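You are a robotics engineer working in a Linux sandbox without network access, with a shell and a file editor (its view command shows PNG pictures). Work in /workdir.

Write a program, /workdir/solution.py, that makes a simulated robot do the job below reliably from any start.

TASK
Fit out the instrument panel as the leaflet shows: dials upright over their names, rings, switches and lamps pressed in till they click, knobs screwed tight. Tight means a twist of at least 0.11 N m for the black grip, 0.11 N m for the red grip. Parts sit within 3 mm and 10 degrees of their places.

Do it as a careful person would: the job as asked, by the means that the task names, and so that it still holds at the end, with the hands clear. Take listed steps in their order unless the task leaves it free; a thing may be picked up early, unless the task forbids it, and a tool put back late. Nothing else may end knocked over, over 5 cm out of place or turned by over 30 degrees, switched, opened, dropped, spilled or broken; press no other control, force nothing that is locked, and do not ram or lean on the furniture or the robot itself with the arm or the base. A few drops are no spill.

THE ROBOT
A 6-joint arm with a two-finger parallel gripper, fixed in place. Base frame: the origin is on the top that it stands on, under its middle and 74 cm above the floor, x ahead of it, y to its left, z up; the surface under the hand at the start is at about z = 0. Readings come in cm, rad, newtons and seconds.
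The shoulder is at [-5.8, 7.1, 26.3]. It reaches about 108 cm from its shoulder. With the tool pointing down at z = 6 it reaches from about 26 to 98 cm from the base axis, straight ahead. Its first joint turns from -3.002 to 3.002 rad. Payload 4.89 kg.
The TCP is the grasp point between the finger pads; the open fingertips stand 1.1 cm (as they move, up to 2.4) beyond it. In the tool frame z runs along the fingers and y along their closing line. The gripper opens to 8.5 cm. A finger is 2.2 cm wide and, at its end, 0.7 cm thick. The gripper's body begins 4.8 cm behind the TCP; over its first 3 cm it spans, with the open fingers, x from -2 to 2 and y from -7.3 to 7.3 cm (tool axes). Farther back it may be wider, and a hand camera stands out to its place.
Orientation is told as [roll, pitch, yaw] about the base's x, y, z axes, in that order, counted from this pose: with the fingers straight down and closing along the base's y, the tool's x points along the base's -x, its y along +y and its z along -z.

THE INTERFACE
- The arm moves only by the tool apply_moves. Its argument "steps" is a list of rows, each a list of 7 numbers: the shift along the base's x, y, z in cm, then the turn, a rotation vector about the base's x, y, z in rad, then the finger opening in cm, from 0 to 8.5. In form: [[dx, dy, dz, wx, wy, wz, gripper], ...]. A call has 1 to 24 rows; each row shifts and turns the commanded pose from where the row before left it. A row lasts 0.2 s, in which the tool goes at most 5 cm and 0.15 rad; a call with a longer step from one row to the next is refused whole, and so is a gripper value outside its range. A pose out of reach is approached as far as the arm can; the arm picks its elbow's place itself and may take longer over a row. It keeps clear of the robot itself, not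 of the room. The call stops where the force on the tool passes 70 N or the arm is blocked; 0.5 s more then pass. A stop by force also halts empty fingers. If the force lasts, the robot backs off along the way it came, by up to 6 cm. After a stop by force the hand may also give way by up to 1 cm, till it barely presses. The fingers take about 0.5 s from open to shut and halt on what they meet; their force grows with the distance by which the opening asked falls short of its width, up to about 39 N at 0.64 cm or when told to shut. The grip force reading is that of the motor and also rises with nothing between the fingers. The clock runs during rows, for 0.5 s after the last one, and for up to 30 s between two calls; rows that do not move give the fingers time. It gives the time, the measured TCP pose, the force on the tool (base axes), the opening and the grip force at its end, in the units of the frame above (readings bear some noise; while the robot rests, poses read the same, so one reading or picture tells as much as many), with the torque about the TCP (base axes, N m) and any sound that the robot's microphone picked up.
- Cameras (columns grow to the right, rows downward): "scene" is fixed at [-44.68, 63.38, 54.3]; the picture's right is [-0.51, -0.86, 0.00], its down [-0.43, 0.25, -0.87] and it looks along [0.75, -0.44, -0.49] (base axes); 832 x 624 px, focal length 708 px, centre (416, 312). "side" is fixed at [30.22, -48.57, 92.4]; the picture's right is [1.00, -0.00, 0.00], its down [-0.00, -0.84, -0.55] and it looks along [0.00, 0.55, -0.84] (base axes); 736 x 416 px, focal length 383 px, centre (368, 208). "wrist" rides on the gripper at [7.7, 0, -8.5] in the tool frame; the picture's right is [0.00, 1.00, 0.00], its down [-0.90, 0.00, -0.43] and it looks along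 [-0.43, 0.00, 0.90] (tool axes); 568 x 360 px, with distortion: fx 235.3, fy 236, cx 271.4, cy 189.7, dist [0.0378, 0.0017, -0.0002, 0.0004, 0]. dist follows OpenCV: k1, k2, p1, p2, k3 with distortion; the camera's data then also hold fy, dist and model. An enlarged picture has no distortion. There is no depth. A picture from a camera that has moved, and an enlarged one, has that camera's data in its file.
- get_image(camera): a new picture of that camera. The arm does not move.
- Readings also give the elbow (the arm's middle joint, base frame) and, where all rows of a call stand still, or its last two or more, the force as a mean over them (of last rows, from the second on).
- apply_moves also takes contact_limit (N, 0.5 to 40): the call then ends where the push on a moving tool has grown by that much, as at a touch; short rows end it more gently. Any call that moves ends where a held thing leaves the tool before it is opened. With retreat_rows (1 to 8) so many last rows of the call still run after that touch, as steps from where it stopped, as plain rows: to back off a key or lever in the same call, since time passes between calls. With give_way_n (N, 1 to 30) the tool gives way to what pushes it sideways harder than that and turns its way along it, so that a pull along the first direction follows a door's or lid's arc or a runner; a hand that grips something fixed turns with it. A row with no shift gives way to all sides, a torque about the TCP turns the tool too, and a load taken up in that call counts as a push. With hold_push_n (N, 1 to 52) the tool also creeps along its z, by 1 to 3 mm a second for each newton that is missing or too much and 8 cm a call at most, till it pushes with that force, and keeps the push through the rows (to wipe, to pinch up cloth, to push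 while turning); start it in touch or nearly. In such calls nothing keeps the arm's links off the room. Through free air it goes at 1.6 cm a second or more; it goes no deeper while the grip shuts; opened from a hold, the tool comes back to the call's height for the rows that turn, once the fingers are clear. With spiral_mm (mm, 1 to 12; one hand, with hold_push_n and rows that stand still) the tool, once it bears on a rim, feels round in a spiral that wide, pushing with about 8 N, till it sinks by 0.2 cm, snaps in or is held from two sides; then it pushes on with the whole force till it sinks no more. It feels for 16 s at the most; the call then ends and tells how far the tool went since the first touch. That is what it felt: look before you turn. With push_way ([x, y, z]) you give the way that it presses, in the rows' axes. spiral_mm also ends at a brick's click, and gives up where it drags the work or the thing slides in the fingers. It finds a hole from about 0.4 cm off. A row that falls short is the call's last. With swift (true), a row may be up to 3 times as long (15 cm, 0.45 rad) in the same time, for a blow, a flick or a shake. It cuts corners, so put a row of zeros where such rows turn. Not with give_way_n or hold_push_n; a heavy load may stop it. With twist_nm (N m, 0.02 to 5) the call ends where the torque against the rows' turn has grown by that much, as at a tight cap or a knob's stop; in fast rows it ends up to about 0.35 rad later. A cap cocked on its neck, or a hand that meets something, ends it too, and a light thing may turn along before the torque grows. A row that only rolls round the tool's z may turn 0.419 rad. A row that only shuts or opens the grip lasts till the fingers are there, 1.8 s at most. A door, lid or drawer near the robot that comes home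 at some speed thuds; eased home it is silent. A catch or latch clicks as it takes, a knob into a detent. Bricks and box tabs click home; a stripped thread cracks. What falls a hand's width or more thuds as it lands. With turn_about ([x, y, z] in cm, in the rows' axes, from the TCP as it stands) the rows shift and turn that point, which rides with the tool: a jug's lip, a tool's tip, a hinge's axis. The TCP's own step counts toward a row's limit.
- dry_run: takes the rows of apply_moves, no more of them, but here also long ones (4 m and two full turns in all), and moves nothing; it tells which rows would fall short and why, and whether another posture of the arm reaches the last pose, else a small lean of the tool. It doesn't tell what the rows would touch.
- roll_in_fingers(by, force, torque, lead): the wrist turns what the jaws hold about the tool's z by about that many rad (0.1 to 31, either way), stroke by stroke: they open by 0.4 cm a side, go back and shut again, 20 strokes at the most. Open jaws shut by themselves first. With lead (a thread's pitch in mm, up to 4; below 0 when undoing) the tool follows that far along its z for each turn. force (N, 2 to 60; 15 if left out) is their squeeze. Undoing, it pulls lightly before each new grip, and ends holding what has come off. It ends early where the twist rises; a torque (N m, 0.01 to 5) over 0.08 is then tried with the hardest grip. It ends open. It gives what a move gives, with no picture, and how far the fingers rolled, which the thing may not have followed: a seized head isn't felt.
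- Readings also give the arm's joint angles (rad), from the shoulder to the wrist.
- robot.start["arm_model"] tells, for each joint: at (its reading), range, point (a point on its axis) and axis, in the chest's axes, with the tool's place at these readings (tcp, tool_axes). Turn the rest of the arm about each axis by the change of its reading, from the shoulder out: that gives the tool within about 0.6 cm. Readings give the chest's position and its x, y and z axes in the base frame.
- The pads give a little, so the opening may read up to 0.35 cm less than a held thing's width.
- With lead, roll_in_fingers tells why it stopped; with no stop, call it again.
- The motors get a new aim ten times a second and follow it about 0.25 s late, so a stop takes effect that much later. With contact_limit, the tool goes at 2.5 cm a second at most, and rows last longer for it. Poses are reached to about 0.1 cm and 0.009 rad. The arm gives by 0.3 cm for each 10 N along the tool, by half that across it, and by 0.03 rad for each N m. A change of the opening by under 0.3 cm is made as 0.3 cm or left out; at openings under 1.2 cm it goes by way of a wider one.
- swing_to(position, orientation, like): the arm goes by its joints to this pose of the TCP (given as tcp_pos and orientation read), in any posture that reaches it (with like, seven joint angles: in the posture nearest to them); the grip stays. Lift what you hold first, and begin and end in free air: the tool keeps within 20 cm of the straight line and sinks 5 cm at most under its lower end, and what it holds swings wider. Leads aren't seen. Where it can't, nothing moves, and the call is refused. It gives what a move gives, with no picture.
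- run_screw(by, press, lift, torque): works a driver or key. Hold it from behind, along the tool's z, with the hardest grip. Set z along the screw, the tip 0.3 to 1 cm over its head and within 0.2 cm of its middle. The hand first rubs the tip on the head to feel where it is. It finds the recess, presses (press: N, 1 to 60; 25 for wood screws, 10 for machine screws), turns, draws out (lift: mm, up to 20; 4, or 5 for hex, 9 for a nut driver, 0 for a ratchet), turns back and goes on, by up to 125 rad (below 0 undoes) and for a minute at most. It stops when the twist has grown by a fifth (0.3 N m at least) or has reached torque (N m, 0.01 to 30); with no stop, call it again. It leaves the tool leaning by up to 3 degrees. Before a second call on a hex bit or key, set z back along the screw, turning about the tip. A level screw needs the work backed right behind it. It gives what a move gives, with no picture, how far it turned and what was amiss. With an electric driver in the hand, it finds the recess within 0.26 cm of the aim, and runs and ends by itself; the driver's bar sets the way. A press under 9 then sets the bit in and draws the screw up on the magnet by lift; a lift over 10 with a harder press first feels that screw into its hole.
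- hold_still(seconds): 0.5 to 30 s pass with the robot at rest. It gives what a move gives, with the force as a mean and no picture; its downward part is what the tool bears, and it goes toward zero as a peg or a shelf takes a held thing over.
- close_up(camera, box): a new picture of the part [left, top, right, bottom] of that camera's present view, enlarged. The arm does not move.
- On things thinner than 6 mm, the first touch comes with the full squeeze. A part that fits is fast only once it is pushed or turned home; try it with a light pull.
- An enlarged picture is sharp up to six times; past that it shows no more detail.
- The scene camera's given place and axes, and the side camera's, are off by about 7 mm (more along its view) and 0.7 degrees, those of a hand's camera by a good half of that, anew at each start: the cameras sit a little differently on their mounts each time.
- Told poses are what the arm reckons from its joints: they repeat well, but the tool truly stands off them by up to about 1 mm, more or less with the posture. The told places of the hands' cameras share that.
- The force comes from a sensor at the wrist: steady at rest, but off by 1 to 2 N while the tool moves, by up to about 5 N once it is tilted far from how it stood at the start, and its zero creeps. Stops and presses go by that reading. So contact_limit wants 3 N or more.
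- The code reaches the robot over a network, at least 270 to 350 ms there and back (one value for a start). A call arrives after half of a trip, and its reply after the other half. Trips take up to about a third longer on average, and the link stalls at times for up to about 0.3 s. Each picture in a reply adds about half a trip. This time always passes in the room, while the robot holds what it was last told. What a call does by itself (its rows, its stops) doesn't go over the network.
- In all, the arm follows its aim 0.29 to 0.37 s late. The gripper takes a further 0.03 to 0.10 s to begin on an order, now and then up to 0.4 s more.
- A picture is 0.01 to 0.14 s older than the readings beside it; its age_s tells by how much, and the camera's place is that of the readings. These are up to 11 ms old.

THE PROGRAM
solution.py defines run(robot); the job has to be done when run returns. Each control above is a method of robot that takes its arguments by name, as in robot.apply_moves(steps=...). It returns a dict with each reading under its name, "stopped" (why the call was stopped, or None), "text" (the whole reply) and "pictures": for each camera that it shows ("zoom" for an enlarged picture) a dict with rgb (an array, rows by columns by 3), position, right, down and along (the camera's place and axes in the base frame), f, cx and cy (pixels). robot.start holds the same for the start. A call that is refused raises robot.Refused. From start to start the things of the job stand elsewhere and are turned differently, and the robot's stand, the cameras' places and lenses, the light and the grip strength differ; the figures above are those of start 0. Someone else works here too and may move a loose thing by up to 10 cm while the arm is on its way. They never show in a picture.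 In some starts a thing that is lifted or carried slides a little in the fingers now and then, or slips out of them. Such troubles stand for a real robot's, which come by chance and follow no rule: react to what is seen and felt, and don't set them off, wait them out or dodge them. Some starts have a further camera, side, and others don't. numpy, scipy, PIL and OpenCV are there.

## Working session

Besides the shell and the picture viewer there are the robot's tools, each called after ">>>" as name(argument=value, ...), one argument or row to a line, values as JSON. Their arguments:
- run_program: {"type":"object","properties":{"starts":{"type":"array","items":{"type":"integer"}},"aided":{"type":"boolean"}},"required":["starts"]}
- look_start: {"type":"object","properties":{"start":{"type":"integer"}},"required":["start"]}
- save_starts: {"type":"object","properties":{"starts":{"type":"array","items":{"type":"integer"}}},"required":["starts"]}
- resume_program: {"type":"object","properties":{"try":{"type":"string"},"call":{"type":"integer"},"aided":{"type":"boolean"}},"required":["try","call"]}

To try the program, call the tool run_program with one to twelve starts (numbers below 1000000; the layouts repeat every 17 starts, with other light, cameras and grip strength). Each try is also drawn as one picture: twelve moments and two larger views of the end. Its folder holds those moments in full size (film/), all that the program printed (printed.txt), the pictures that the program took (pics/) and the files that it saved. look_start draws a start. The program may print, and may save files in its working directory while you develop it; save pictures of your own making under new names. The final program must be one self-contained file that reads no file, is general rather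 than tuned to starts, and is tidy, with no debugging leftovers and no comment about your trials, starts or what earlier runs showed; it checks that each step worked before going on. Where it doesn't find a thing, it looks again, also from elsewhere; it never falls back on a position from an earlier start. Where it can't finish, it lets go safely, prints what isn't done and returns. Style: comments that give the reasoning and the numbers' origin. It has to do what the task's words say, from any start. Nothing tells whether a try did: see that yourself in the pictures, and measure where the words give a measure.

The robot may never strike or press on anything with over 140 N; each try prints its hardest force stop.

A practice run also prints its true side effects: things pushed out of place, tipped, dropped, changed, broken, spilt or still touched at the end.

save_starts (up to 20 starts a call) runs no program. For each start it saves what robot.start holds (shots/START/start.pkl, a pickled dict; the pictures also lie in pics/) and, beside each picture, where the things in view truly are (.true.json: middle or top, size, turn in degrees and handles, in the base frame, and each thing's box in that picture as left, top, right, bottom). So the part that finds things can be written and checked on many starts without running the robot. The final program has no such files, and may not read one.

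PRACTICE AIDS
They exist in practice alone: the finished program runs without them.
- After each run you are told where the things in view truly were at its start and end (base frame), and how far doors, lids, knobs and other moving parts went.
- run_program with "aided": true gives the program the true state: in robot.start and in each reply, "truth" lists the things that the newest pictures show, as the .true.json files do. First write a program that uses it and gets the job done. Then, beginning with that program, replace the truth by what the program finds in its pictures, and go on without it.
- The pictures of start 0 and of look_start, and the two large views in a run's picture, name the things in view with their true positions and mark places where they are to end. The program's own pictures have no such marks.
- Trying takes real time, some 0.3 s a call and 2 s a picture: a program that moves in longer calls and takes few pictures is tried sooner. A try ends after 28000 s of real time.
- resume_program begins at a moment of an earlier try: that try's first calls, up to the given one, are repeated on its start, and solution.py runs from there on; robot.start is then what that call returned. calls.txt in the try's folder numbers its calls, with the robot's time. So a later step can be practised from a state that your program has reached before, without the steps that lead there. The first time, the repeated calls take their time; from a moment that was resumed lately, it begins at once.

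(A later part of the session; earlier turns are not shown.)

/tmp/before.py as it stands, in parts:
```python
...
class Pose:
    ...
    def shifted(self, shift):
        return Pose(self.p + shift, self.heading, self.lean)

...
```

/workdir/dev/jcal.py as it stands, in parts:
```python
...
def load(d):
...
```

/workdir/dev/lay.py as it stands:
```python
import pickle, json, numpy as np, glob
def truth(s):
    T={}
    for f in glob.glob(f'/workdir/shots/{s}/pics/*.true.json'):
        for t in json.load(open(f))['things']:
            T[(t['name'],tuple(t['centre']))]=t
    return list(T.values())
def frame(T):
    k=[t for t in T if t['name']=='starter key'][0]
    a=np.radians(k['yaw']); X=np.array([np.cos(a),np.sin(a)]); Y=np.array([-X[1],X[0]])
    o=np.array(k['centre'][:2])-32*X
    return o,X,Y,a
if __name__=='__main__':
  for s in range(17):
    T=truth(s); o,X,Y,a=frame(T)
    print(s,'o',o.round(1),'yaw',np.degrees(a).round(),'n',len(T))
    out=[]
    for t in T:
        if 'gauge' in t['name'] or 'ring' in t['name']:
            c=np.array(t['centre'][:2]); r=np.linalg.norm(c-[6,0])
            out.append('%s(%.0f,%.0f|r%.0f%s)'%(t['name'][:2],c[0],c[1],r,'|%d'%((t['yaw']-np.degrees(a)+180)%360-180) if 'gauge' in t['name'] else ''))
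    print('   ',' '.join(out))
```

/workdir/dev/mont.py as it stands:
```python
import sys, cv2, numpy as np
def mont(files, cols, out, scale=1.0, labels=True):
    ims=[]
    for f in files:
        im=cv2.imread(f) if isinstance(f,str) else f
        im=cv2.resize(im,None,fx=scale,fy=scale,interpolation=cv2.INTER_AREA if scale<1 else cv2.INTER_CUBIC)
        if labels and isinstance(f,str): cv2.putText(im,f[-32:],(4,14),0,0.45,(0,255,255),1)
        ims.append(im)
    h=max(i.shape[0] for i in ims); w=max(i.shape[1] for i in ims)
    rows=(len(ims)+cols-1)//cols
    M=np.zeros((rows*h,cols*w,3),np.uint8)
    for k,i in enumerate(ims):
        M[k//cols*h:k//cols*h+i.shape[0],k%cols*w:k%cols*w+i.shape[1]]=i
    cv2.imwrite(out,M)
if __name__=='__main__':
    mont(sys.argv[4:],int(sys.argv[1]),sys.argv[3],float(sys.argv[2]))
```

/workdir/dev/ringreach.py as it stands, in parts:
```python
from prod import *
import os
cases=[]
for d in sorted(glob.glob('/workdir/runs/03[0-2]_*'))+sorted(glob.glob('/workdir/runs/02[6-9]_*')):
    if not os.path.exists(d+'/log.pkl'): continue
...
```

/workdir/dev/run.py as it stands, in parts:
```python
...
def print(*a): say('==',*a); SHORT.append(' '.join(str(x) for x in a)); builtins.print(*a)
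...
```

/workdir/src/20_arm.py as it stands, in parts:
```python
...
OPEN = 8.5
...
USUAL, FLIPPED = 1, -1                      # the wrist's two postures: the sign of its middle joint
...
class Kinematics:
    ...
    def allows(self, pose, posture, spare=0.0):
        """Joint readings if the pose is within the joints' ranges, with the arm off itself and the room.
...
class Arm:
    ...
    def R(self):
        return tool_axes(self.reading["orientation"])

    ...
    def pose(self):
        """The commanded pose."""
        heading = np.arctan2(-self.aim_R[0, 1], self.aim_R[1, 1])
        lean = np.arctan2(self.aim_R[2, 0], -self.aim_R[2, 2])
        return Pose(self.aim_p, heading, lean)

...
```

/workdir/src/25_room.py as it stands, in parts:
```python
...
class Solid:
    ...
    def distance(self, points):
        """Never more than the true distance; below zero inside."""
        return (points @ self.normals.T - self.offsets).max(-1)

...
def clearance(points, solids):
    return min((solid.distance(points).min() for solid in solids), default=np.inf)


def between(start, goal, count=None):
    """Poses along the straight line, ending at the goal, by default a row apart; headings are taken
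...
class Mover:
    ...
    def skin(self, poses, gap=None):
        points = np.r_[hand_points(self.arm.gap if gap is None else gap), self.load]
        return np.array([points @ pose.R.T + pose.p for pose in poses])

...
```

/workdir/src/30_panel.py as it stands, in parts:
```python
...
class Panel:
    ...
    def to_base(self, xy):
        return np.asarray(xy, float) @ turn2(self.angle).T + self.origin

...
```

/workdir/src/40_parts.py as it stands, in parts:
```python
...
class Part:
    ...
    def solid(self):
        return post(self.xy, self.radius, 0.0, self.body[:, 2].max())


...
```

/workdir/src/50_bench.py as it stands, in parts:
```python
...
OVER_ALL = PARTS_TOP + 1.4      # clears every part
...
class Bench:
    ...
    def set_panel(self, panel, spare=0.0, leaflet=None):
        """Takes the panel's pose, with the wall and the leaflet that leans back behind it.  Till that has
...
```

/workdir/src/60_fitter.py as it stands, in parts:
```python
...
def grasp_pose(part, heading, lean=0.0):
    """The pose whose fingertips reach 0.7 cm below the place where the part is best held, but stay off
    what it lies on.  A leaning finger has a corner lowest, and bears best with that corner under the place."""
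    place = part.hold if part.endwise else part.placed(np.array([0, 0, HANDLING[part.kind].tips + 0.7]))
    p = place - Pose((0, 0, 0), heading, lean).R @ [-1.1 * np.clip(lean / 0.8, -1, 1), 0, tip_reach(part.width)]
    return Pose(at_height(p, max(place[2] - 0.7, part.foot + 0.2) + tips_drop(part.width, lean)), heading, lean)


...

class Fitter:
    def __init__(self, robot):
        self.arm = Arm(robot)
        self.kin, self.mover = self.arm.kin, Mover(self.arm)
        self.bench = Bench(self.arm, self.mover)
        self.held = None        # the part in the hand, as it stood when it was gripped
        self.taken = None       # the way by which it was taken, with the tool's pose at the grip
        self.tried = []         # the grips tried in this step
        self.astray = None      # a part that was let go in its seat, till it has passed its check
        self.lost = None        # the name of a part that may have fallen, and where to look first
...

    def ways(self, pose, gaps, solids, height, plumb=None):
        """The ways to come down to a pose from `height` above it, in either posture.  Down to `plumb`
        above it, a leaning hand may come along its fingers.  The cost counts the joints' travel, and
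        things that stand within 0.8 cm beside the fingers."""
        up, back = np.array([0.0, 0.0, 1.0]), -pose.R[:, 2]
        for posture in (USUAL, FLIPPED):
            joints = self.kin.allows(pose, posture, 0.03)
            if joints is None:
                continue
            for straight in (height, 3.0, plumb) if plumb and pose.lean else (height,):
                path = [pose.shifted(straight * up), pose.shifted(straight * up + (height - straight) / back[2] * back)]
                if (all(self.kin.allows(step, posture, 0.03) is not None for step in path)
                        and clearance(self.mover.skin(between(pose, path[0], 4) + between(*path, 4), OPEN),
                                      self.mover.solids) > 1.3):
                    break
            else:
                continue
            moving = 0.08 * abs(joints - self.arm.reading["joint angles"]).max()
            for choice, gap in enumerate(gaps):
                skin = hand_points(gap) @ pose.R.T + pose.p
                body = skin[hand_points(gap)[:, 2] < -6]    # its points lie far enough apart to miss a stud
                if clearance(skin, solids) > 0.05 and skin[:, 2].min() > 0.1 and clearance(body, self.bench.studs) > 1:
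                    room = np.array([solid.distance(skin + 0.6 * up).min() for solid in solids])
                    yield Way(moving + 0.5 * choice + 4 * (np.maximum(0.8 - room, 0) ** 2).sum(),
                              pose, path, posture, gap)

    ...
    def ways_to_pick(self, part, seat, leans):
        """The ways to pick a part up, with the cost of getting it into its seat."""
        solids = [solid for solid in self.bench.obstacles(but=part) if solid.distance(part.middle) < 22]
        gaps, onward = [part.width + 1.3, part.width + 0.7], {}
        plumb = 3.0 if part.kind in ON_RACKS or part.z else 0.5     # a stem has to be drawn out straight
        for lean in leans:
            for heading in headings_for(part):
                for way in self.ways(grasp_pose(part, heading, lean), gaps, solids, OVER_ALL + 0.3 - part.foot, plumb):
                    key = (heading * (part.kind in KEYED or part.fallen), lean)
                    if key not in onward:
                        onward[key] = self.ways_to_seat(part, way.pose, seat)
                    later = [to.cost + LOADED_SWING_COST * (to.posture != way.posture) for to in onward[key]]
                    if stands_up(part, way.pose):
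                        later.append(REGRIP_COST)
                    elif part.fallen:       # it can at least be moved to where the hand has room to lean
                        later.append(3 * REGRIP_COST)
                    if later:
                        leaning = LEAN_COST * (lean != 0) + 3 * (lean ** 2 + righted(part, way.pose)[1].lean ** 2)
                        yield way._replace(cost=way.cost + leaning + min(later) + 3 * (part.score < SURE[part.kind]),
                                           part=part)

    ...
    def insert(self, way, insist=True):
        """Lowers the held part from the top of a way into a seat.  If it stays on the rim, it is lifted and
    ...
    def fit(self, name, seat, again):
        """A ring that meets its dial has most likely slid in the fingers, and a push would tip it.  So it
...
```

```bash
cd /workdir && sed -n 72,100p runs/059_start13012/calls.txt | tr '\n' ';'; echo; sed -n 340,362p runs/059_start13010/calls.txt | tr '\n' ';'; echo; cat runs/061*/solution.py | head -30; cat runs/061*/printed.txt | head; cat dev/run.py; cat dev/devlog.py | head -80; cat runs/060_start13010/short.txt | grep -n "ring" | tail -30
```

```text
72 135.7 s apply_moves;73 137.6 s apply_moves;74 139.4 s apply_moves;75 141.4 s apply_moves;76 141.9 s dry_run;77 142.2 s dry_run;78 145.1 s apply_moves;79 145.4 s get_image;80 146.5 s close_up;81 147.9 s dry_run;82 149.8 s apply_moves;83 150.2 s get_image;84 153.0 s dry_run;85 154.6 s apply_moves;86 154.9 s get_image;87 157.7 s dry_run;88 159.2 s apply_moves;89 159.5 s get_image;90 162.1 s dry_run;91 163.6 s apply_moves;92 164.0 s get_image;93 166.7 s dry_run;94 168.2 s apply_moves;95 168.5 s get_image;96 171.2 s dry_run;97 174.8 s apply_moves;98 175.2 s get_image;99 176.9 s dry_run;100 181.1 s apply_moves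;
340 564.1 s dry_run;341 564.5 s dry_run;342 568.2 s apply_moves;343 568.5 s get_image;344 569.3 s close_up;345 571.1 s apply_moves;346 576.9 s apply_moves;347 581.1 s apply_moves;348 582.4 s apply_moves;349 583.8 s apply_moves;350 585.2 s apply_moves;351 586.9 s apply_moves;352 588.9 s apply_moves;353 591.3 s apply_moves;354 591.7 s dry_run;355 592.0 s dry_run;356 592.3 s dry_run;357 596.5 s apply_moves;358 597.9 s apply_moves;359 599.3 s apply_moves;360 600.7 s apply_moves;361 601.0 s dry_run;362 601.4 s dry_run;
import pickle
def run(robot):
    s=robot.start
    print({k:s[k] for k in ("tcp_pos","orientation","finger_gap","contact_force")}); print(s["text"][-300:])
    r=robot.get_image(camera="wrist")
    print([t for t in r.get("truth",[]) if t["name"]=="bezel ring"])
    raise SystemExit(1)
{'tcp_pos': [15.45, -23.45, 11.84], 'orientation': [0.0, -0.349, 2.09], 'finger_gap': 5.41, 'contact_force': [0.1, -0.9, -1.3]}
, -0.03]
finger_gap: 5.41
gripper_force: 38.8
joint angles: [-1.566, 0.457, 0.0, 2.105, -0.885, -1.738, -0.489]
elbow: [6.81, -18.8, 64.39]
joints allow a turn about the tool's z of: [3.491, -2.443]
chest position: [-0.01, -0.01, 26.29]
chest axes: [[1.0, 0.0, 0.0], [0.0, 1.0, 0.0], [0.0, 0.0, 1.0]]
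[{'name': 'bezel ring', 'centre': [15.5, -23.5, 10.0], 'size': [5.5, 5.4, 1.6], 'yaw': -124.0, 'tilt': 51, 'foot_top_z': [6.5, 13.5]}, {'name': 'bezel ring', 'centre': [40.7, 10.0, 4.8], 'size': [5.5, 5.4, 1.6], 'yaw': 23.0, 'tilt': 0, 'foot_top_z': [4.0, 5.6]}, {'name': 'bezel ring', 'centre': [39.5, 2.2, 4.8], 'size': [5.5, 5.4, 1.6], 'yaw': -47.0, 'tilt': 0, 'foot_top_z': [4.0, 5.6]}, {'name': 'bezel ring', 'centre': [39.5, 17.8, 4.8], 'size': [5.5, 5.4, 1.6], 'yaw': -62.0, 'tilt': 0, 'foot_top_z': [4.0, 5.6]}, {'name': 'bezel ring', 'centre': [33.7, 23.7, 4.8], 'size': [5.5, 5.4, 1.6], 'yaw': -90.0, 'tilt': 0, 'foot_top_z': [4.0, 5.6]}]


import builtins
SHORT=[]
def print(*a): say('==',*a); SHORT.append(' '.join(str(x) for x in a)); builtins.print(*a)
def note(*a):
    t=' '.join(str(x) for x in a)
    if not SHORT or SHORT[-1]!=t: say('==',t); SHORT.append(t)
def spy(cls,name,before=None,after=None):
    f=getattr(cls,name)
    def g(self,*a,**k):
        if before: before(self,*a,**k)
        try: r=f(self,*a,**k)
        except Trouble as e:
            note('  !!',name,e); raise
        if after: after(self,r,*a,**k)
        return r
    setattr(cls,name,g)
def _panel(s,r):
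    EXTRA['panel']=(s.panel.origin,s.panel.angle); EXTRA['white']=s.white; note('panel',s.panel.origin.round(2),'%.2f'%np.degrees(s.panel.angle),s.arm.errors[:3].round(2),(s.arm.errors[3:]*1000).round(1))
spy(Bench,'find_panel',after=_panel)
spy(Bench,'search',after=lambda s,r,n,near=None: (len(n)>1 or not r) and note('  search',len(n),r,len(s.parts)))
spy(Fitter,'fit',before=lambda s,n,seat,again: note(n,s.arm.reading['time_s'],s.arm.posture,'#%d'%CALLS[0]))
spy(Bench,'forget_around',before=lambda s,xy: note('  !! no way',xy.round(1)))
spy(Fitter,'close_look',after=lambda s,r,p: note('  seen' if not p.z else '  check',r.name,(r.xy-p.xy).round(2),'%.1f'%np.degrees(wrap(r.angle-p.angle)),'%.2f'%r.score))
spy(Fitter,'grip',after=lambda s,r,part,pose,way: (not r or pose.lean or way.posture<0) and note('  grip',r,'lean',pose.lean,'posture',way.posture,'gap',s.arm.width))
spy(Fitter,'put_back',before=lambda s: note('  put back'))
spy(Fitter,'insert',after=lambda s,r,way,insist=0: note('  in %.2f'%(s.arm.p[2]-way.pose.p[2]),(s.arm.p-way.pose.p)[:2].round(2),'spiral'*('in row 3' in s.arm.heard and 'two sides' in s.arm.heard),'click'*s.clicked()))
spy(Fitter,'check_dial')
spy(Fitter,'touch_down',after=lambda s,r,z,push=5: push>5 and note('  firm',r,'%.2f'%(s.arm.p[2]-z-0.6),s.arm.p[:2].round(2)))
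spy(Fitter,'caught',after=lambda s,r: note('  caught',r))
spy(Fitter,'put_away',before=lambda s: note('  put away',s.arm.width))
spy(Fitter,'press',after=lambda s,r,p: note('  pressed',PUSH[0]))
spy(Fitter,'roll',after=lambda s,r,by,t=0: note('  rolled',r,'%.2f'%s.arm.p[2]))
spy(Mover,'swing',after=lambda s,r: note('  swing',r,'loaded'*len(s.load[:1])))
PUSH=[0]
def _rows(s,rows,**k):
    if 'hold_push_n' in k: PUSH[0]=k['hold_push_n']
    if 'push_way' in k: note('  %s from z %.2f'%('spiral' if 'spiral_mm' in k else 'shove',s.p[2]))
spy(Arm,'rows',before=_rows)
def _end(s,r): s.arm.look(at_height(s.bench.panel.to_base(PANEL_OUTLINE),PANEL_TOP))
spy(Fitter,'withdraw',after=_end)
_run=run
def run(robot):
    try: _run(Spy(robot))
    finally:
        save(); open('short.txt','w').write('\n'.join(SHORT)+'\n')
_fb=FallenFit.best
def _best(s,places):
    p=_fb(s,places); ids=[next(i for i,l in enumerate(LOG) if l['pic']['rgb'] is v.rgb) for v in s.views]; name=s.name
    T=[t for i in ids for t in (LOG[i]['truth'] or []) if t['name']==name and np.linalg.norm(np.array(t['centre'])-p.middle)<3]
    note('  fallen',name,ids[0],len(ids),len(places),p.middle.round(1),'tilt %.0f score %.2f'%(np.degrees(p.tilt),p.score),'true',T and (T[0]['centre'],T[0]['tilt']))
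    EXTRA.setdefault('fits',[]).append(dict(name=name,ids=ids,places=[q for q,_ in places],solids=[(x.normals,x.offsets) for x in s.solids],known=[(name,m[:2],0,m[2]-MIDDLES[s.kind][2]) for m in s.taken],middle=p.middle,R=p.R,score=p.score))
    return p
FallenFit.best=_best
spy(Fitter,'recover')


import pickle, sys, time
LOG=[]; OUT=[]
_print=print
def say(*a):
    OUT.append(' '.join(str(x) for x in a))
def print(*a):
    say(*a); _print(*a)
_call=Arm.call
def call(self,name,**k):
    r=_call(self,name,**k)
    o={a:b for a,b in k.items() if a not in ('steps','position','orientation','like')}
    f=sys._getframe(1); st=[]
    while f and len(st)<2:
        if f.f_code.co_name not in ('rows','go','call','<genexpr>','<lambda>'): st.append(f.f_code.co_name)
        f=f.f_back
    say('#%d'%CALLS[0],name[:5],'/'.join(st),'t',r['time_s'],'p',self.p.round(2).tolist(),'o',r['orientation'],'F',r.get('mean force',r['contact_force']),'T',r['ft_torque'],'gap',r['finger_gap'],r['gripper_force'],o or '')
    std=('time_s','tcp_pos','orientation','contact_force','ft_torque','finger_gap','gripper_force','joint','elbow','chest','mean force','stops so far')
    for l in r['text'].split('\n'):
        if not l.startswith(std): say('    >>',l.replace("; the commanded pose now lies on the row's line, as far along as the tool got",''))
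    return r
Arm.call=call
CALLS=[0]
_look=Arm.look
def look(self,around=None,tag=None):
    truth={}
    for n in ('get_image','close_up'):
        pass
    v=_look(self,around)
    tag=tag or sys._getframe(1).f_code.co_name
    LOG.append(dict(pic=list(LAST[0]['pictures'].values())[0],err=None,c=v.c,R=v.R,q=v.joints,errors=self.errors.copy(),tool_p=v.tool_p,tool_R=v.tool_R,gap=v.gap,truth=LAST[0].get('truth'),tag=tag,t=LAST[0].get('time_s')))
    say('   [pic %d %s]'%(len(LOG)-1,tag))
    return v
Arm.look=look
LAST=[{}]; EXTRA={}
class Spy:
    def __init__(s,r): s._r=r; s.start=r.start; s.Refused=r.Refused
    def __getattr__(s,n):
        f=getattr(s._r,n)
        def g(**k):
            CALLS[0]+=1; r=f(**k); LAST[0]=r; return r
        return g
def save():
    pickle.dump(LOG,open('log.pkl','wb')); pickle.dump(EXTRA,open('extra.pkl','wb')); open('trace.txt','w').write('\n'.join(OUT)+'\n')
def scene_zoom(arm,P,half,tag='',cam='scene'):
    v=View(arm.robot.start['pictures'][cam]); uv=v.project(P); h=half*v.f[0]/np.linalg.norm(P-v.c)
    b=np.clip([uv[0]-h*1.33,uv[1]-h,uv[0]+h*1.33,uv[1]+h],0,[*v.size,*v.size])
    try: r=arm.robot.close_up(camera=cam,box=[int(x) for x in b])
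    except arm.robot.Refused as e: say('no zoom',e); return
    LOG.append(dict(pic=r['pictures']['zoom'],tag='scene '+tag,tool_p=arm.p,tool_R=arm.R,err=None,truth=r.get('truth')))
    say('   [pic %d scene %s]'%(len(LOG)-1,tag))
27:bezel ring 314.9 -1 #193
28:  seen bezel ring [0.   0.03] 0.0 0.46
33:bezel ring 365.6 -1 #223
34:  seen bezel ring [0.02 0.01] 0.0 0.46
39:bezel ring 422.9 -1 #257
40:  seen bezel ring [-0.01 -0.02] 0.0 0.52
45:bezel ring 478.4 -1 #288
46:  seen bezel ring [-0.01 -0.01] 0.0 0.52
51:bezel ring 532.2 -1 #320
52:  seen bezel ring [-0.06 -0.05] 0.0 0.39
```

```bash
cd /workdir && python3 - <<'E'
import json,glob
seen=set()
for f in glob.glob('shots/5/pics/*.true.json'):
    for t in json.load(open(f))['things']:
        if t['name']=='bezel ring': seen.add(tuple(t['centre']))
print(seen)
E
sed -n 1,3p runs/060_start13010/short.txt; sed -n 51,58p runs/060_start13010/short.txt; grep -n -A32 "^== bezel ring 532" runs/060_start13010/trace.txt | cut -c1-200; ls runs/061_start13010/pics runs/059_start13010/film
```

```text
{(33.2, -13.1, 0.8), (18.7, -14.2, 0.8), (35.4, -26.2, 0.8), (24.8, -35.7, 0.8), (24.8, -23.5, 0.8)}
  swing True 
panel [33.49 10.01] 269.99 [-0.15 -0.2   1.52] [-2.  -1.4  5.9  1.8 -0.3 -0.1 -0. ]
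  swing True 
bezel ring 532.2 -1 #320
  seen bezel ring [-0.06 -0.05] 0.0 0.39
  grip True lean 0.2 posture -1 gap 5.41
  in 0.12 [-0.09  0.01]  
  check engine gauge [ 0.05 -0.05] -0.1 0.96
  pressed 24
toggle 591.7 -1 #354
  seen toggle [0.06 0.  ] 0.0 0.65
317:== bezel ring 532.2 -1 #320
318-#323 apply g/follow t 538.1 p [20.01, -13.96, 11.75] o [0.002, 0.201, 0.001] F [1.4, -0.2, -0.6] T [0.06, 0.23, 0.02] gap 8.53 0.0 
319-   [pic 40 look]
320-   [pic 41 close_look]
321-==   seen bezel ring [-0.06 -0.05] 0.0 0.39
322-#326 apply g/grip t 540.9 p [20.1, -14.1, 11.75] o [0.002, 0.201, 0.003] F [1.34, -0.37, -0.43] T [0.06, 0.24, 0.01] gap 6.83 0.0 
323-#327 apply g/grip t 546.7 p [18.91, -14.14, 5.97] o [0.0, 0.201, 0.001] F [1.1, -0.7, 0.1] T [0.13, 0.15, -0.01] gap 6.83 0.0 {'contact_limit': 7}
324-#328 apply g/grip t 550.7 p [18.74, -14.08, 2.55] o [0.0, 0.201, 0.003] F [0.3, -0.4, -0.2] T [0.08, 0.06, -0.01] gap 6.83 0.0 {'contact_limit': 7}
325-#329 apply g/settle t 552.0 p [18.74, -14.08, 2.56] o [0.002, 0.201, 0.003] F [0.5, -0.7, -0.3] T [0.12, 0.08, -0.01] gap 6.83 0.1 
326-#330 apply g/settle t 553.4 p [18.7, -14.16, 2.54] o [0.002, 0.201, 0.003] F [0.1, -0.2, -0.1] T [0.04, 0.04, 0.01] gap 6.83 0.1 
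327-#331 apply g/settle t 554.8 p [18.82, -14.18, 2.54] o [0.002, 0.201, 0.003] F [-0.1, -0.2, 0.0] T [0.04, 0.0, 0.01] gap 6.83 0.1 
328-#332 apply g/jaws t 556.5 p [18.79, -14.25, 2.55] o [0.002, 0.201, 0.003] F [-0.06, -0.65, 1.13] T [0.13, 0.03, 0.0] gap 5.47 33.6 
329-#333 apply g/grip t 558.5 p [18.7, -14.19, 4.51] o [0.002, 0.201, 0.003] F [0.5, -0.5, -1.1] T [0.09, 0.09, -0.02] gap 5.47 33.5 
330-#334 apply g/back_out t 560.9 p [20.02, -14.18, 11.85] o [0.0, 0.201, 0.003] F [0.4, -0.3, -1.0] T [0.05, 0.09, -0.01] gap 5.41 38.8 
331-==   grip True lean 0.2 posture -1 gap 5.41
332-#337 apply g/follow t 564.0 p [33.85, -3.59, 9.47] o [0.0, 0.199, 0.003] F [0.4, -0.3, -0.1] T [0.06, 0.06, 0.01] gap 5.41 38.7 
333-#338 apply g/settle t 565.3 p [33.85, -3.6, 9.48] o [0.0, 0.201, 0.003] F [0.4, 0.0, -0.2] T [0.02, 0.07, 0.01] gap 5.41 38.8 
334-#339 apply g/settle t 566.7 p [33.8, -3.7, 9.49] o [0.0, 0.201, 0.003] F [0.7, -0.5, -0.6] T [0.07, 0.12, 0.0] gap 5.41 38.9 
335-#340 apply g/settle t 568.1 p [33.8, -3.7, 9.49] o [0.0, 0.201, 0.003] F [0.6, -0.1, -0.5] T [0.02, 0.11, 0.01] gap 5.41 39.3 
336-#341 apply g/touch_down t 573.7 p [33.75, -3.68, 6.67] o [0.0, 0.201, 0.003] F [-0.7, -0.5, 0.3] T [0.09, 0.03, -0.01] gap 5.41 38.9 {'contact_limit': 5}
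337-    >> stopped in row 24: the force on the tool changed by as much as was asked
338-==   in 0.12 [-0.09  0.01]  
339-#342 apply g/jaws t 575.5 p [33.85, -3.71, 6.66] o [0.0, 0.201, 0.003] F [0.05, -0.55, -0.28] T [0.07, 0.01, 0.0] gap 6.39 0.1 
340-#343 apply g/rise t 576.9 p [33.84, -3.7, 10.53] o [0.0, 0.201, 0.003] F [0.6, -0.1, -1.3] T [0.03, 0.12, -0.02] gap 6.39 0.1 
341-   [pic 42 close_look]
342-==   check engine gauge [ 0.05 -0.05] -0.1 0.96
343-#347 apply g/follow t 579.8 p [33.76, -3.72, 11.24] o [0.0, -0.002, 0.004] F [-0.3, -0.3, -0.5] T [0.02, -0.06, 0.0] gap 4.22 0.1 
344-#348 apply g/settle t 581.2 p [33.74, -3.7, 8.89] o [0.0, -0.002, 0.004] F [0.0, 0.3, -0.2] T [-0.06, 0.0, 0.02] gap 4.22 0.1 
345-#349 apply g/settle t 582.5 p [33.74, -3.69, 8.9] o [0.0, -0.002, 0.002] F [0.4, 0.4, -0.2] T [-0.07, 0.06, 0.02] gap 4.22 0.0 
346-#350 apply g/settle t 583.9 p [33.65, -3.68, 8.91] o [0.0, -0.002, 0.002] F [0.2, 0.3, 0.5] T [-0.05, 0.03, 0.02] gap 4.22 0.2 
347-#351 apply g/touch_down t 587.1 p [33.67, -3.7, 7.9] o [0.0, -0.002, 0.002] F [-0.1, 0.2, 0.8] T [-0.03, -0.04, 0.01] gap 4.22 0.0 {'contact_limit': 5}
348-    >> stopped in row 12: the force on the tool changed by as much as was asked
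349-#352 apply g/press t 589.3 p [33.63, -3.66, 7.81] o [0.0, -0.002, 0.002] F [0.35, -0.37, 20.38] T [0.04, 0.02, 0.0] gap 4.01 6.1 {'hold_push_n': 24}
runs/059_start13010/film:
00_0s.png
01_52s.png
02_102s.png
03_176s.png
04_272s.png
05_429s.png
06_599s.png
07_788s.png
08_972s.png
09_1202s.png
10_1486s.png
11_1796s.png

runs/061_start13010/pics:
400_wrist.json
400_wrist.png
```

```bash
cd /workdir && python3 - <<'E'
import sys,cv2,glob
sys.path.insert(0,'dev')
from mont import mont
fs=sorted(glob.glob('runs/059_start13010/pics/*.png')); 
sel=[f for f in fs if 384<=int(f.split('/')[-1][:3])<=400]; print(sel)
ims=[cv2.resize(cv2.imread(f),(568,360)) for f in sel[-2:]+['runs/061_start13010/pics/400_wrist.png']]
mont(ims,3,'dev/m1.png')
E
sed -n '/^class Part/,/^def /p' src/40_parts.py
```

```text
['runs/059_start13010/pics/388_wrist.png', 'runs/059_start13010/pics/389_zoom.png']
class Part:
    """An upright part; `z` tells how much higher it stands than where it is at first."""
    fallen = endwise = False

    def __init__(self, name, xy, angle=0.0, score=0.0, z=0.0):
        self.name, self.xy, self.angle, self.score = name, np.array(xy, float), float(angle), float(score)
        self.kind, self.z = name.split()[-1], z
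        self.middle, self.R = at_height(self.xy, z) + MIDDLES[self.kind], turn3(self.angle)
        self.across = int(self.kind == "key")       # its own axis along which the jaws close, unless it is round

    def placed(self, points):
        return (points - MIDDLES[self.kind]) @ self.R.T + self.middle

    @property
    def points(self):
        return self.placed(SHAPES[self.kind])

    @cached_property
    def body(self):
        return self.placed(np.concatenate(PIECES[self.kind]))

    @property
    def foot(self):
        return self.body[:, 2].min()

    @property
    def radius(self):
        return np.linalg.norm(self.body[:, :2] - self.xy, axis=1).max()

    @property
    def width(self):
        return np.ptp(SHAPES[self.kind][:, self.across])

    @property
    def solid(self):
        return post(self.xy, self.radius, 0.0, self.body[:, 2].max())


def summits(score, floor, apart):
```

View /workdir/dev/m1.png

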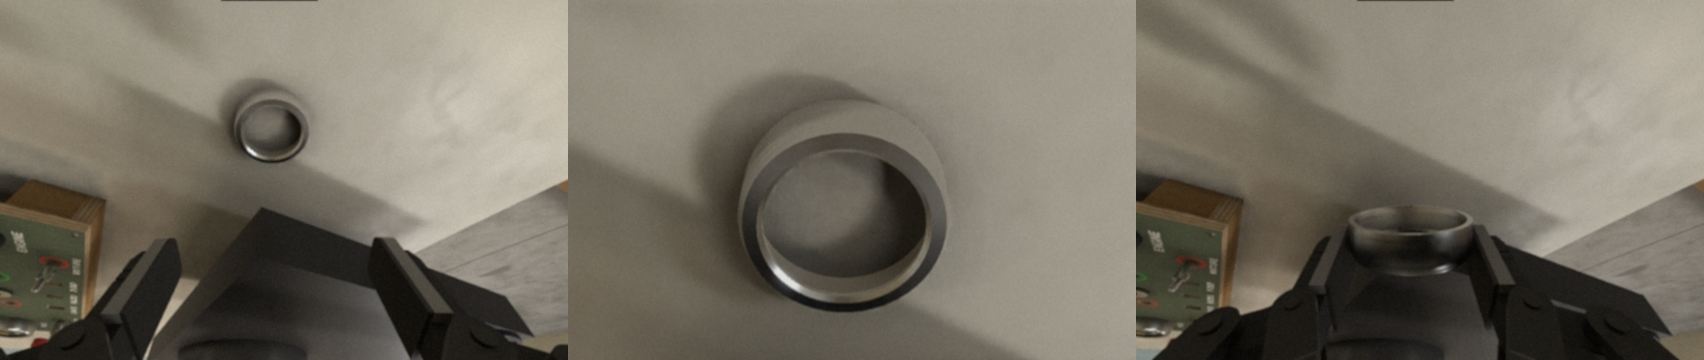

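```bash
cd /workdir && python3 - <<'E'
s=open('src/60_fitter.py').read()
old=s[s.index('    def ways(self'):s.index('            moving = 0.08')]
new='''    def ways(self, pose, gaps, solids, height, plumb=None, part=None):
        """The ways to come down to a pose from `height` above it, in either posture.  Down to `plumb`
        above it, a leaning hand may come along its fingers, if the `part` can be lifted that way.  The cost
        counts the joints' travel, and things that stand within 0.8 cm beside the fingers."""
        up, back = np.array([0.0, 0.0, 1.0]), -pose.R[:, 2]
        for posture in (USUAL, FLIPPED):
            joints = self.kin.allows(pose, posture, 0.03)
            if joints is None:
                continue
            for straight in (height, 3.0, plumb) if plumb and pose.lean else (height,):
                path = [pose.shifted(straight * up), pose.shifted(straight * up + (height - straight) / back[2] * back)]
                steps = between(pose, path[0], 4) + between(*path, 4)
                if (all(self.kin.allows(step, posture, 0.03) is not None for step in path)
                        and clearance(self.mover.skin(steps, OPEN), self.mover.solids) > 1.3
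                        and (straight == height or passes_by(part, [step.p - pose.p for step in steps], solids))):
                    break
            else:
                continue
'''
s=s.replace(old,new)
s=s.replace('''class Fitter:
    def __init__''','''def passes_by(part, shifts, solids):
    """Whether a part that is moved by these shifts keeps 0.6 cm off each thing, or as far as it stands now."""
    swept = part.body + np.array(shifts)[:, None]
    return all(solid.distance(swept).min() > min(0.6, solid.distance(part.body).min() - 0.1) for solid in solids)


class Fitter:
    def __init__''')
s=s.replace("""                for way in self.ways(grasp_pose(part, heading, lean), gaps, solids, OVER_ALL + 0.3 - part.foot, plumb):
""","""                for way in self.ways(grasp_pose(part, heading, lean), gaps, solids, height, plumb, part):
""")
s=s.replace("""        gaps, onward = [part.width + 1.3, part.width + 0.7], {}
""","""        gaps, height, onward = [part.width + 1.3, part.width + 0.7], OVER_ALL + 0.3 - part.foot, {}
""")
open('src/60_fitter.py','w').write(s)
E
cat dev/ringreach2.py | head -60; cat dev/fake.py | head -60
```

```text
from prod import *
cases=pickle.load(open('ringcases.pkl','rb'))
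rng=np.random.default_rng(0)
import time
for reach in (0.7,1.2):
    errs=[];t=time.time()
    for name,i,l,tr in cases:
        v=lview(l)
        g=tr+rng.uniform(0,1.0)*unit(rng.uniform(0,7))
        p=fit_ring(v,g,0,reach)
        errs.append((np.linalg.norm(p.xy-tr),p.score,np.linalg.norm(g-tr),name,i))
    e=np.array([x[0] for x in errs]); print(reach,np.percentile(e,[50,90,99]).round(2),(e>0.25).sum(),(time.time()-t)/len(cases))
    print([(round(x[0],2),round(x[1],2),round(x[2],2),x[3],x[4]) for x in errs if x[0]>0.25][:10])
# kinematic stand-in to exercise the planners offline
from prod import *
from lay import truth, frame
class Fake:
    class Refused(Exception): pass
    def __init__(s,n):
        s.start=pickle.load(open(f'/workdir/shots/{n}/start.pkl','rb')); s.K=Kinematics(s.start)
        s.p=np.array(s.start['tcp_pos'],float); s.R=tool_axes(s.start['orientation']); s.post=1; s.gap=8.5; s.t=0; s.width=0; s.swings=0
    def reply(s):
        pose=Pose(s.p,np.arctan2(-s.R[0,1],s.R[1,1]),np.arctan2(s.R[2,0],-s.R[2,2])); q=s.K.joints(pose,s.post)
        return {'tcp_pos':s.p.tolist(),'orientation':Rotation.from_matrix(s.R@FINGERS_DOWN).as_euler('xyz').tolist(),'contact_force':[0,0,0],'finger_gap':max(s.gap,s.width),'joint angles':list(q if q is not None else [0,0,0,1,0,s.post,0]),'stopped':None,'text':'heard: snap','time_s':round(s.t,1)}
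    def apply_moves(s,steps,**k):
        assert len(steps)<=24
        if k.get('contact_limit')==5 and abs(steps[-1][2])<.14 and len(steps)<24:
            s.p=s.p+np.array(steps)[:,:3].sum(0)+[0,0,.6]; s.t+=1+.2*len(steps); return s.reply()|{'stopped':'touch'}
        for r in steps:
            assert np.linalg.norm(r[:3])<=5 and np.linalg.norm(r[3:6])<=.15,r
            s.p=s.p+r[:3]; s.R=Rotation.from_rotvec(r[3:6]).as_matrix()@s.R; s.gap=r[6]; s.t+=.2
        s.t+=1; return s.reply()
    def dry_run(s,steps): return {'text':'every row is in reach'}
    def swing_to(s,position,orientation,like):
        s.p=np.array(position); s.R=tool_axes(orientation); s.post=1 if like[5]>0 else -1; s.t+=3; s.swings+=1/3; return s.reply()
    def roll_in_fingers(s,**k):
        r=s.reply(); r['text']='fingers rolled: 30\nstopped: rose to the torque'; s.width=0; s.gap=3.8; return s.reply()|{'text':r['text']}
def trial(n,shuffle=None):
    R=Fake(n); F=Fitter(R); B=F.bench; T=truth(n); o,X,Y,a=frame(T); P=Panel(o-10*Y,a)
    F.arm.go(F.arm.pose.at(38)); B.set_panel(P); B.board=prism(P.to_base(PANEL_OUTLINE),0,PANEL_TOP); B.plan_survey()
    B.parts=[Part(t['name'],t['centre'][:2],np.radians(t['yaw']),1) for t in T]+[Part('red knob',P.to_base((-41.5,8)),0,1),Part('black knob',P.to_base((40.6,9)),0,1)]
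    B.racks=[block(P.to_base((x,10)),a,(6.8,1.55),0,2) for x in (-32,32)]
    if n==9: B.parts=[p for p in B.parts if p.name!='speed gauge']+[Part('speed gauge',(0.89,15.73),-1.5,1)]
    if shuffle: shuffle(B)
    B.look=lambda:None
    def cl(part): R.width=part.width; return Part(part.name,part.xy,part.angle,1,part.z)
    F.close_look=cl; lg=F.let_go
    def let_go(g): R.width=0; lg(g)
    F.let_go=let_go; F.touch_down=lambda z: F.arm.go(F.arm.pose.at(z+.55)) or True; F.inspect=F.check_dial=lambda p:None; out=[]
    g=F.grip
    def grip(part,pose,way): out.append('%s%s%s(%.1f)'%(part.kind[0],'F' if way.posture<0 else '','~%.2f'%pose.lean if pose.lean else '',way.cost)); return g(part,pose,way)
    F.grip=grip; sw=F.mover.swing; sd=F.put_away
    def swing():
        out.append('SW' if F.held else 'sw'); return sw()
    F.mover.swing=swing
    def set_down(): out.append('DOWN'); sd()
    F.put_away=set_down
    for name,s in STEPS:
        try: F.fit(name,P.to_base(s))
        except Trouble as e: out.append('!!%s: %s'%(name,e)); F.let_go(8); F.arm.go(F.arm.pose.at(13))
    return 'swings %d t %d '%(round(R.swings),R.t)+' '.join(out)
if __name__=='__main__':
    import time,builtins
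    pr=print
    for n in (map(int,sys.argv[1].split(',')) if len(sys.argv)>1 else range(17)):
        t=time.time(); r=trial(n); pr(n,'%.0fs'%(time.time()-t),r)
```

```bash
cd /workdir && python3 - <<'E'
s=open('src/60_fitter.py').read()
s=s.replace("and (straight == height or passes_by(","and (part is None or passes_by(")
s=s.replace('''        """The ways to come down to a pose from `height` above it, in either posture.  Down to `plumb`
        above it, a leaning hand may come along its fingers, if the `part` can be lifted that way.  The cost
        counts the joints' travel, and things that stand within 0.8 cm beside the fingers."""''','''        """The ways to come down to a pose from `height` above it, in either posture, and to go back up
        with a `part`.  Down to `plumb` above it, a leaning hand may come along its fingers.  The cost counts
        the joints' travel, and things that stand within 0.8 cm beside the fingers."""''')
open('src/60_fitter.py','w').write(s)
s=open('dev/fake.py').read()
s=s.replace("B.set_panel(P);","B.set_panel(P,leaflet=LEAF and Panel(P.to_base(LEAF[n][:2]),a+LEAF[n][2]));")
s=s.replace("lambda z: F.arm.go","lambda z,push=5: F.arm.go").replace("F.fit(name,P.to_base(s))","F.fit(name,P.to_base(s),False)")
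s=s.replace("def trial(","""import os
LEAF=None if os.environ.get('OLD') else [(-1.2,15.4,-.1),(-8.7,16.7,.08),(-2.8,16.6,-.06),(-3.6,14.2,.06),(-.5,13.4,-.02),(2.8,13.3,.1),(8,18.6,-.06),(2.7,18.5,-.02),(9,14.6,-.14),(-2.7,12.1,0),(-.3,10.7,.02),(-2.5,18.2,0),(.8,14.5,.1),(-.3,11,0),(0,11.8,.22),(7.3,17.8,-.02),(-1.5,16.7,-.04)]
def trial(""")
open('dev/fake.py','w').write(s)
E
cd dev; export OMP_NUM_THREADS=1; (OLD=1 timeout 560 python3 fake.py > /tmp/old.txt 2>&1 &) ; timeout 560 python3 fake.py > /tmp/new.txt 2>&1; sleep 5; paste -d'\n' /tmp/old.txt /tmp/new.txt | sed 's/([0-9.]*)//g'
```

```text
0 9s swings 3 t 562 g sw gF gF gF gF rF rF rF rF rF tF tF tF sw l l k DOWN sw kF kF kF

1 8s swings 5 t 602 g sw gF gF gF gF rF rF rF rF rF~-0.35 tF~0.20 tF~0.20 sw t~0.20 l sw lF kF sw k DOWN sw kF kF

2 9s swings 3 t 562 g g sw gF gF gF rF rF rF rF rF tF tF tF sw l l k DOWN sw kF kF kF

3 7s swings 2 t 548 g g g g~-0.20 g r r r sw rF rF sw t t t~-0.35 l l k k~0.35 DOWN k k

4 9s swings 5 t 617 g g g g sw gF rF rF rF rF rF~0.35 tF~0.20 sw t~0.20 t~0.20 l sw lF kF sw k DOWN sw kF kF

5 10s swings 5 t 614 g g g g sw gF rF rF rF rF rF~0.20 tF~0.20 sw t~0.20 t~0.20 l sw lF kF sw k DOWN sw kF kF

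Traceback (most recent call last):

  File "/workdir/dev/fake.py", line 55, in <module>

    t=time.time; r=trial(n); pr(n,'%.0fs'%(time.time-t),r)

                     ~~~~~^^^

  File "/workdir/dev/fake.py", line 48, in trial

    try: F.fit(name,P.to_base(s),False)

         ~~~~~^^^^^^^^^^^^^^^^^^^^^^^^^

  File "/workdir/src/60_fitter.py", line 562, in fit

    way = self.bring(name, seat)

  File "/workdir/src/60_fitter.py", line 548, in bring

    self.recover(seat)

    ~~~~~~~~~~~~^^^^^^

  File "/workdir/src/60_fitter.py", line 259, in recover

    part = self.bench.find_fallen(*self.lost)

  File "/workdir/src/50_bench.py", line 214, in find_fallen

    wide = self.views_round(at_height(centre, 2.5), 12.0, False)

  File "/workdir/src/50_bench.py", line 200, in views_round

    views.append(self.arm.look(at_height(level_grid(place, half, half), place[2])))

                 ~~~~~~~~~~~~~^^^^^^^^^^^^^^^^^^^^^^^^^^^^^^^^^^^^^^^^^^^^^^^^^^^^

  File "/workdir/src/20_arm.py", line 305, in look

    return HandView(self.ask("close_up", camera="wrist", box=box)["pictures"]["zoom"], self)

                    ~~~~~~~~^^^^^^^^^^^^^^^^^^^^^^^^^^^^^^^^^^^^^

  File "/workdir/src/20_arm.py", line 197, in ask

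    return getattr(self.robot, name)(**arguments)

           ~~~~~~~^^^^^^^^^^^^^^^^^^

AttributeError: 'Fake' object has no attribute 'close_up'
```

```bash
cd /workdir && sed -n '/^class Arm/,$p' src/20_arm.py; cat /tmp/old.txt | sed 's/([0-9.]*)//g' | head -20
```

```text
class Arm:
    """Moves the tool to absolute poses and keeps the latest readings."""

    def __init__(self, robot):
        self.robot, self.reading = robot, robot.start
        self.kin = Kinematics(robot.start)
        self.gap = min(OPEN, robot.start["finger_gap"])
        self.errors, self.shift = np.zeros(len(ERROR_SIZES)), np.zeros(3)
        self.aim_p, self.aim_R = self.p, self.R
        self.heard = ""
        camera = View(robot.start["pictures"]["wrist"])
        self.camera_at = self.R.T @ (camera.c - self.p)
        self.camera_axes = self.R.T @ camera.R

    @property
    def p(self):
        return np.array(self.reading["tcp_pos"], float) + self.shift

    @property
    def R(self):
        return tool_axes(self.reading["orientation"])

    @property
    def force(self):
        return np.array(self.reading.get("mean force", self.reading["contact_force"]), float)

    @property
    def width(self):
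        return self.reading["finger_gap"]

    @property
    def posture(self):
        return USUAL if self.reading["joint angles"][5] > 0 else FLIPPED

    @property
    def pose(self):
        """The commanded pose."""
        heading = np.arctan2(-self.aim_R[0, 1], self.aim_R[1, 1])
        lean = np.arctan2(self.aim_R[2, 0], -self.aim_R[2, 2])
        return Pose(self.aim_p, heading, lean)

    def ask(self, name, **arguments):
        try:
            return getattr(self.robot, name)(**arguments)
        except self.robot.Refused as refusal:
            raise Trouble(f"{name} was refused ({refusal})") from None

    def call(self, name, **arguments):
        reply = self.ask(name, **arguments)
        self.reading = reply
        self.heard += reply["text"]
        self.correct(self.errors)
        return reply

    def correct(self, errors):
        """Counts the measured and the commanded place from where the tool truly stands."""
        shift, _ = self.kin.stands_off(np.array(self.reading["joint angles"]), errors)
        self.aim_p = self.aim_p + shift - self.shift
        self.errors, self.shift = errors, shift

    def resync(self):
        self.aim_p, self.aim_R = self.p, self.R

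    def rows(self, rows, **options):
        """Runs rows of any number; True if they all ran as asked.

        Rows count from the commanded pose, which the replies don't tell, so it is tracked here.
        Under load it lies beyond the measured one by the arm's give.  A reading in free air that is
        off by more than the arm's accuracy resets it."""
        for first in range(0, len(rows), ROWS):
            part = np.array(rows[first:first + ROWS], float)
            before = self.aim_p
            reply = self.call("apply_moves", steps=part.tolist(), **options)
            self.gap = part[-1, 6]
            self.aim_p = self.aim_p + part[:, :3].sum(0)
            for row in part:
                self.aim_R = Rotation.from_rotvec(row[3:6]).as_matrix() @ self.aim_R
            if "on the row's line" in reply["text"] and not part[:, 3:6].any() and part[:, :3].any():
                way = (self.aim_p - before) / np.linalg.norm(self.aim_p - before)
                self.aim_p = before + way * ((self.p - before) @ way)
            elif reply["stopped"] or "out of reach" in reply["text"]:
                self.resync()
            elif "hold_push_n" in options:
                self.aim_p = self.p - [0, 0, GIVE[2] * self.force[2]]
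            elif np.linalg.norm(self.force) < 3 and not part[-1, :6].any():
                if np.linalg.norm(self.p - self.aim_p) > 0.16:
                    self.aim_p = self.p
                if Rotation.from_matrix(self.R @ self.aim_R.T).magnitude() > 0.016:
                    self.aim_R = self.R
            if reply["stopped"] or "out of reach" in reply["text"]:
                return False
        return True

    def in_reach(self, route, then=(), gap=None):
        """Asks the robot whether it can follow a route, thinned out to fit one call, and then more poses."""
        picks = np.unique(np.linspace(len(route) - 1, 0, min(len(route), ROWS - len(then))).round().astype(int))
        rows, p, R = [], self.aim_p, self.aim_R
        for pose in [route[i] for i in picks] + list(then):
            rows.append([*(pose.p - p), *Rotation.from_matrix(pose.R @ R.T).as_rotvec(),
                         self.gap if gap is None else gap])
            p, R = pose.p, pose.R
        return "fall short" not in self.ask("dry_run", steps=np.array(rows).tolist())["text"]

    def rows_through(self, poses, gap=None, step=ROW_SHIFT):
        """Rows from the commanded pose through the given poses, each leg a straight line."""
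        gap = self.gap if gap is None else gap
        rows, p, R = [], self.aim_p, self.aim_R
        for pose in poses:
            shift, turn = pose.p - p, Rotation.from_matrix(pose.R @ R.T).as_rotvec()
            count = int(max(1, np.ceil(np.linalg.norm(shift) / step), np.ceil(np.linalg.norm(turn) / ROW_TURN)))
            rows += [[*(shift / count), *(turn / count), gap]] * count
            p, R = pose.p, pose.R
        return rows

    def still(self, count=1, gap=None):
        return [[0, 0, 0, 0, 0, 0, self.gap if gap is None else gap]] * count

    def go(self, *poses, gap=None, step=ROW_SHIFT, rest=1, **options):
        return self.rows(self.rows_through(poses, gap, step) + self.still(rest, gap), **options)

    def jaws(self, gap, gently=False):
        """Gently, they shut in steps just over the gripper's least of 0.3 cm, and so meet a thing slowly."""
        steps = np.arange(gap + 0.35, self.gap - 0.3, 0.35)[::-1] if gently else []
        self.rows([row for step in steps for row in self.still(1, step)] + self.still(3, gap))

    def settle(self, pose, within=0.035):
        """Goes to a pose close by, and takes out what the joints' friction leaves over."""
        self.go(pose)
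        for _ in range(2):
            miss = pose.p - self.p
            if not within < np.linalg.norm(miss[:2]) < 0.5:
                break
            self.rows([[miss[0], miss[1], 0, 0, 0, 0, self.gap]] + self.still())

    def view_from(self, pose):
        """The hand camera as it would stand at a pose, without a picture."""
        right, down, along = (pose.R @ self.camera_axes).T
        return HandView(dict(self.robot.start["pictures"]["wrist"],
                             position=pose.p - self.shift + pose.R @ self.camera_at,
                             right=right, down=down, along=along), self)

    def look(self, around=None):
        """A picture from the hand camera; enlarged to hold the given points, if any."""
        if around is None:
            return HandView(self.ask("get_image", camera="wrist")["pictures"]["wrist"], self)
        whole = self.view_from(self.pose)
        uv = np.clip(whole.project(around).reshape(-1, 2), 0, whole.size)
        # The picture keeps its shape, and gains no detail past six times.
        half = whole.size * np.clip((np.ptp(uv, axis=0) / whole.size).max(), 1 / 6, 0.9) / 2
        middle = np.clip((uv.min(0) + uv.max(0)) / 2, half, whole.size - half)
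        box = [int(round(v)) for v in (*(middle - half), *(middle + half))]
        return HandView(self.ask("close_up", camera="wrist", box=box)["pictures"]["zoom"], self)
0 9s swings 5 t 608 g sw gF sw g g g r r r r sw rF sw t~0.20 t~0.20 t~0.20 l l k DOWN sw kF kF kF
1 8s swings 5 t 602 g sw gF gF gF gF rF rF rF rF rF~-0.35 tF~0.20 sw t~0.20 t~0.20 l sw lF kF sw k DOWN sw kF kF
2 10s swings 3 t 576 g g sw gF gF gF rF rF rF rF rF sw t~0.20 t~0.20 t~0.20 l l k DOWN sw kF kF kF
3 10s swings 2 t 551 g g g g~-0.20 g r r r r~0.20 sw rF sw t t t~-0.35 l l k k~0.35 DOWN k k
4 10s swings 5 t 617 g g g g sw gF rF rF rF rF rF~0.35 tF~0.20 sw t~0.20 t~0.20 l sw lF kF sw k DOWN sw kF kF
5 9s swings 5 t 614 g g g g sw gF rF rF rF rF rF~0.20 tF~0.20 sw t~0.20 t~0.20 l sw lF kF sw k DOWN sw kF kF
Traceback (most recent call last):
  File "/workdir/dev/fake.py", line 55, in <module>
    t=time.time; r=trial(n); pr(n,'%.0fs'%(time.time-t),r)
                     ~~~~~^^^
  File "/workdir/dev/fake.py", line 48, in trial
    try: F.fit(name,P.to_base(s),False)
         ~~~~~^^^^^^^^^^^^^^^^^^^^^^^^^
  File "/workdir/src/60_fitter.py", line 562, in fit
    way = self.bring(name, seat)
  File "/workdir/src/60_fitter.py", line 548, in bring
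    self.recover(seat)
    ~~~~~~~~~~~~^^^^^^
  File "/workdir/src/60_fitter.py", line 259, in recover
    part = self.bench.find_fallen(*self.lost)
```

```bash
cd /workdir/dev && python3 - <<'E'
s=open('fake.py').read()
s=s.replace("    F.put_away=set_down\n","    F.put_away=set_down\n    def rec(seat): out.append('REC(%s)'%F.lost[0]); F.lost=None\n    F.recover=rec\n")
open('fake.py','w').write(s)
E
export OMP_NUM_THREADS=1; L=6,7,8,9,10,11,12,13,14,15,16; OLD=1 timeout 560 python3 fake.py $L > /tmp/old.txt 2>&1 & timeout 560 python3 fake.py $L > /tmp/new.txt 2>&1; wait; paste -d'\n' /tmp/old.txt /tmp/new.txt | sed 's/([0-9.]*)//g'
```

```text
6 8s swings 3 t 584 g sw gF gF gF gF rF rF rF sw r !!bezel ring: it was not found REC(bezel ring) t~0.20 t~0.35 t~0.35 sw lF lF kF kF kF
6 7s swings 3 t 560 g sw gF gF gF gF rF rF rF sw r !!bezel ring: it was not found REC(bezel ring) sw tF tF tF lF lF kF kF kF
7 9s swings 3 t 573 g g g g g r r r r sw rF sw t~0.20 t~0.20 t~0.20 l l k DOWN sw kF kF kF
7 9s swings 3 t 558 g g g g g r r r r sw rF tF tF tF sw l l k DOWN sw kF kF kF
8 11s swings 3 t 581 g g~-0.50 sw gF gF gF rF rF rF rF rF sw t~0.20 t~0.20 t~0.20 l l k DOWN sw kF kF kF
8 11s swings 4 t 652 g g~-0.50 sw gF gF gF rF rF rF rF rF tF tF tF sw l l k DOWN sw kF kF sw !!starter key: it was not found
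9 10s swings 3 t 574 g g~0.50 sw gF gF gF rF rF rF rF rF sw t~0.20 t~0.20 t~0.20 l l k DOWN sw kF kF kF
9 10s swings 3 t 574 g g~0.50 sw gF gF gF rF rF rF rF rF sw t~0.20 t~0.20 t~0.20 l l k DOWN sw kF kF kF
10 15s swings 2 t 561 g g g g~-0.20 g r r r~0.20 r~0.20 sw rF sw t t t~-0.35 l l k k~-0.35 DOWN k k
10 15s swings 2 t 560 g g g g~-0.20 g r r r~0.20 r~0.20 sw rF sw t t t~-0.35 l l k k~-0.35 DOWN k k
11 7s swings 2 t 557 g g g g~-0.20 g r r r r sw rF sw t t t~-0.35 l l k k~-0.35 DOWN k k
11 8s swings 2 t 558 g g g g~-0.20 g r r r r sw rF sw t t t~-0.35 l l k k~0.35 DOWN k k
12 12s swings 1 t 551 g g~0.50 g g g r r r r r t~0.20 t~0.20 t~0.20 l l k DOWN sw kF kF kF
12 12s swings 1 t 548 g g~0.50 g g g r r r r r t~0.20 t~0.20 t~0.20 l l k DOWN sw kF kF kF
13 10s swings 5 t 617 g g g g sw gF rF rF rF rF rF~-0.50 tF~0.20 sw t~0.20 t~0.20 l sw lF kF sw k DOWN sw kF kF
13 10s swings 5 t 617 g g g g sw gF rF rF rF rF rF~-0.50 tF~0.20 sw t~0.20 t~0.20 l sw lF kF sw k DOWN sw kF kF
14 13s swings 2 t 512 g g g g g r r r~0.35 r~0.50 sw rF~-0.50 sw t t t l l k k k
14 12s swings 2 t 635 g g g g g r r sw rF rF~0.20 rF~-0.50 sw t t~-0.20 !!toggle: it was not found REC(toggle) l l k k~-0.20 DOWN k k
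15 11s swings 3 t 587 g sw gF gF gF gF rF rF rF rF rF sw t~0.20 t~0.20 t~0.20 l l k DOWN sw kF kF kF
15 10s swings 3 t 573 g sw gF gF gF gF rF rF rF rF rF tF tF tF sw l l k DOWN sw kF kF kF
16 11s swings 3 t 577 g g~-0.50 g g g r r r r sw rF sw t~0.20 t~0.20 t~0.20 l l k DOWN sw kF kF kF
16 10s swings 3 t 561 g g~-0.50 g g g r r r r sw rF tF tF tF sw l l k DOWN sw kF kF kF
```

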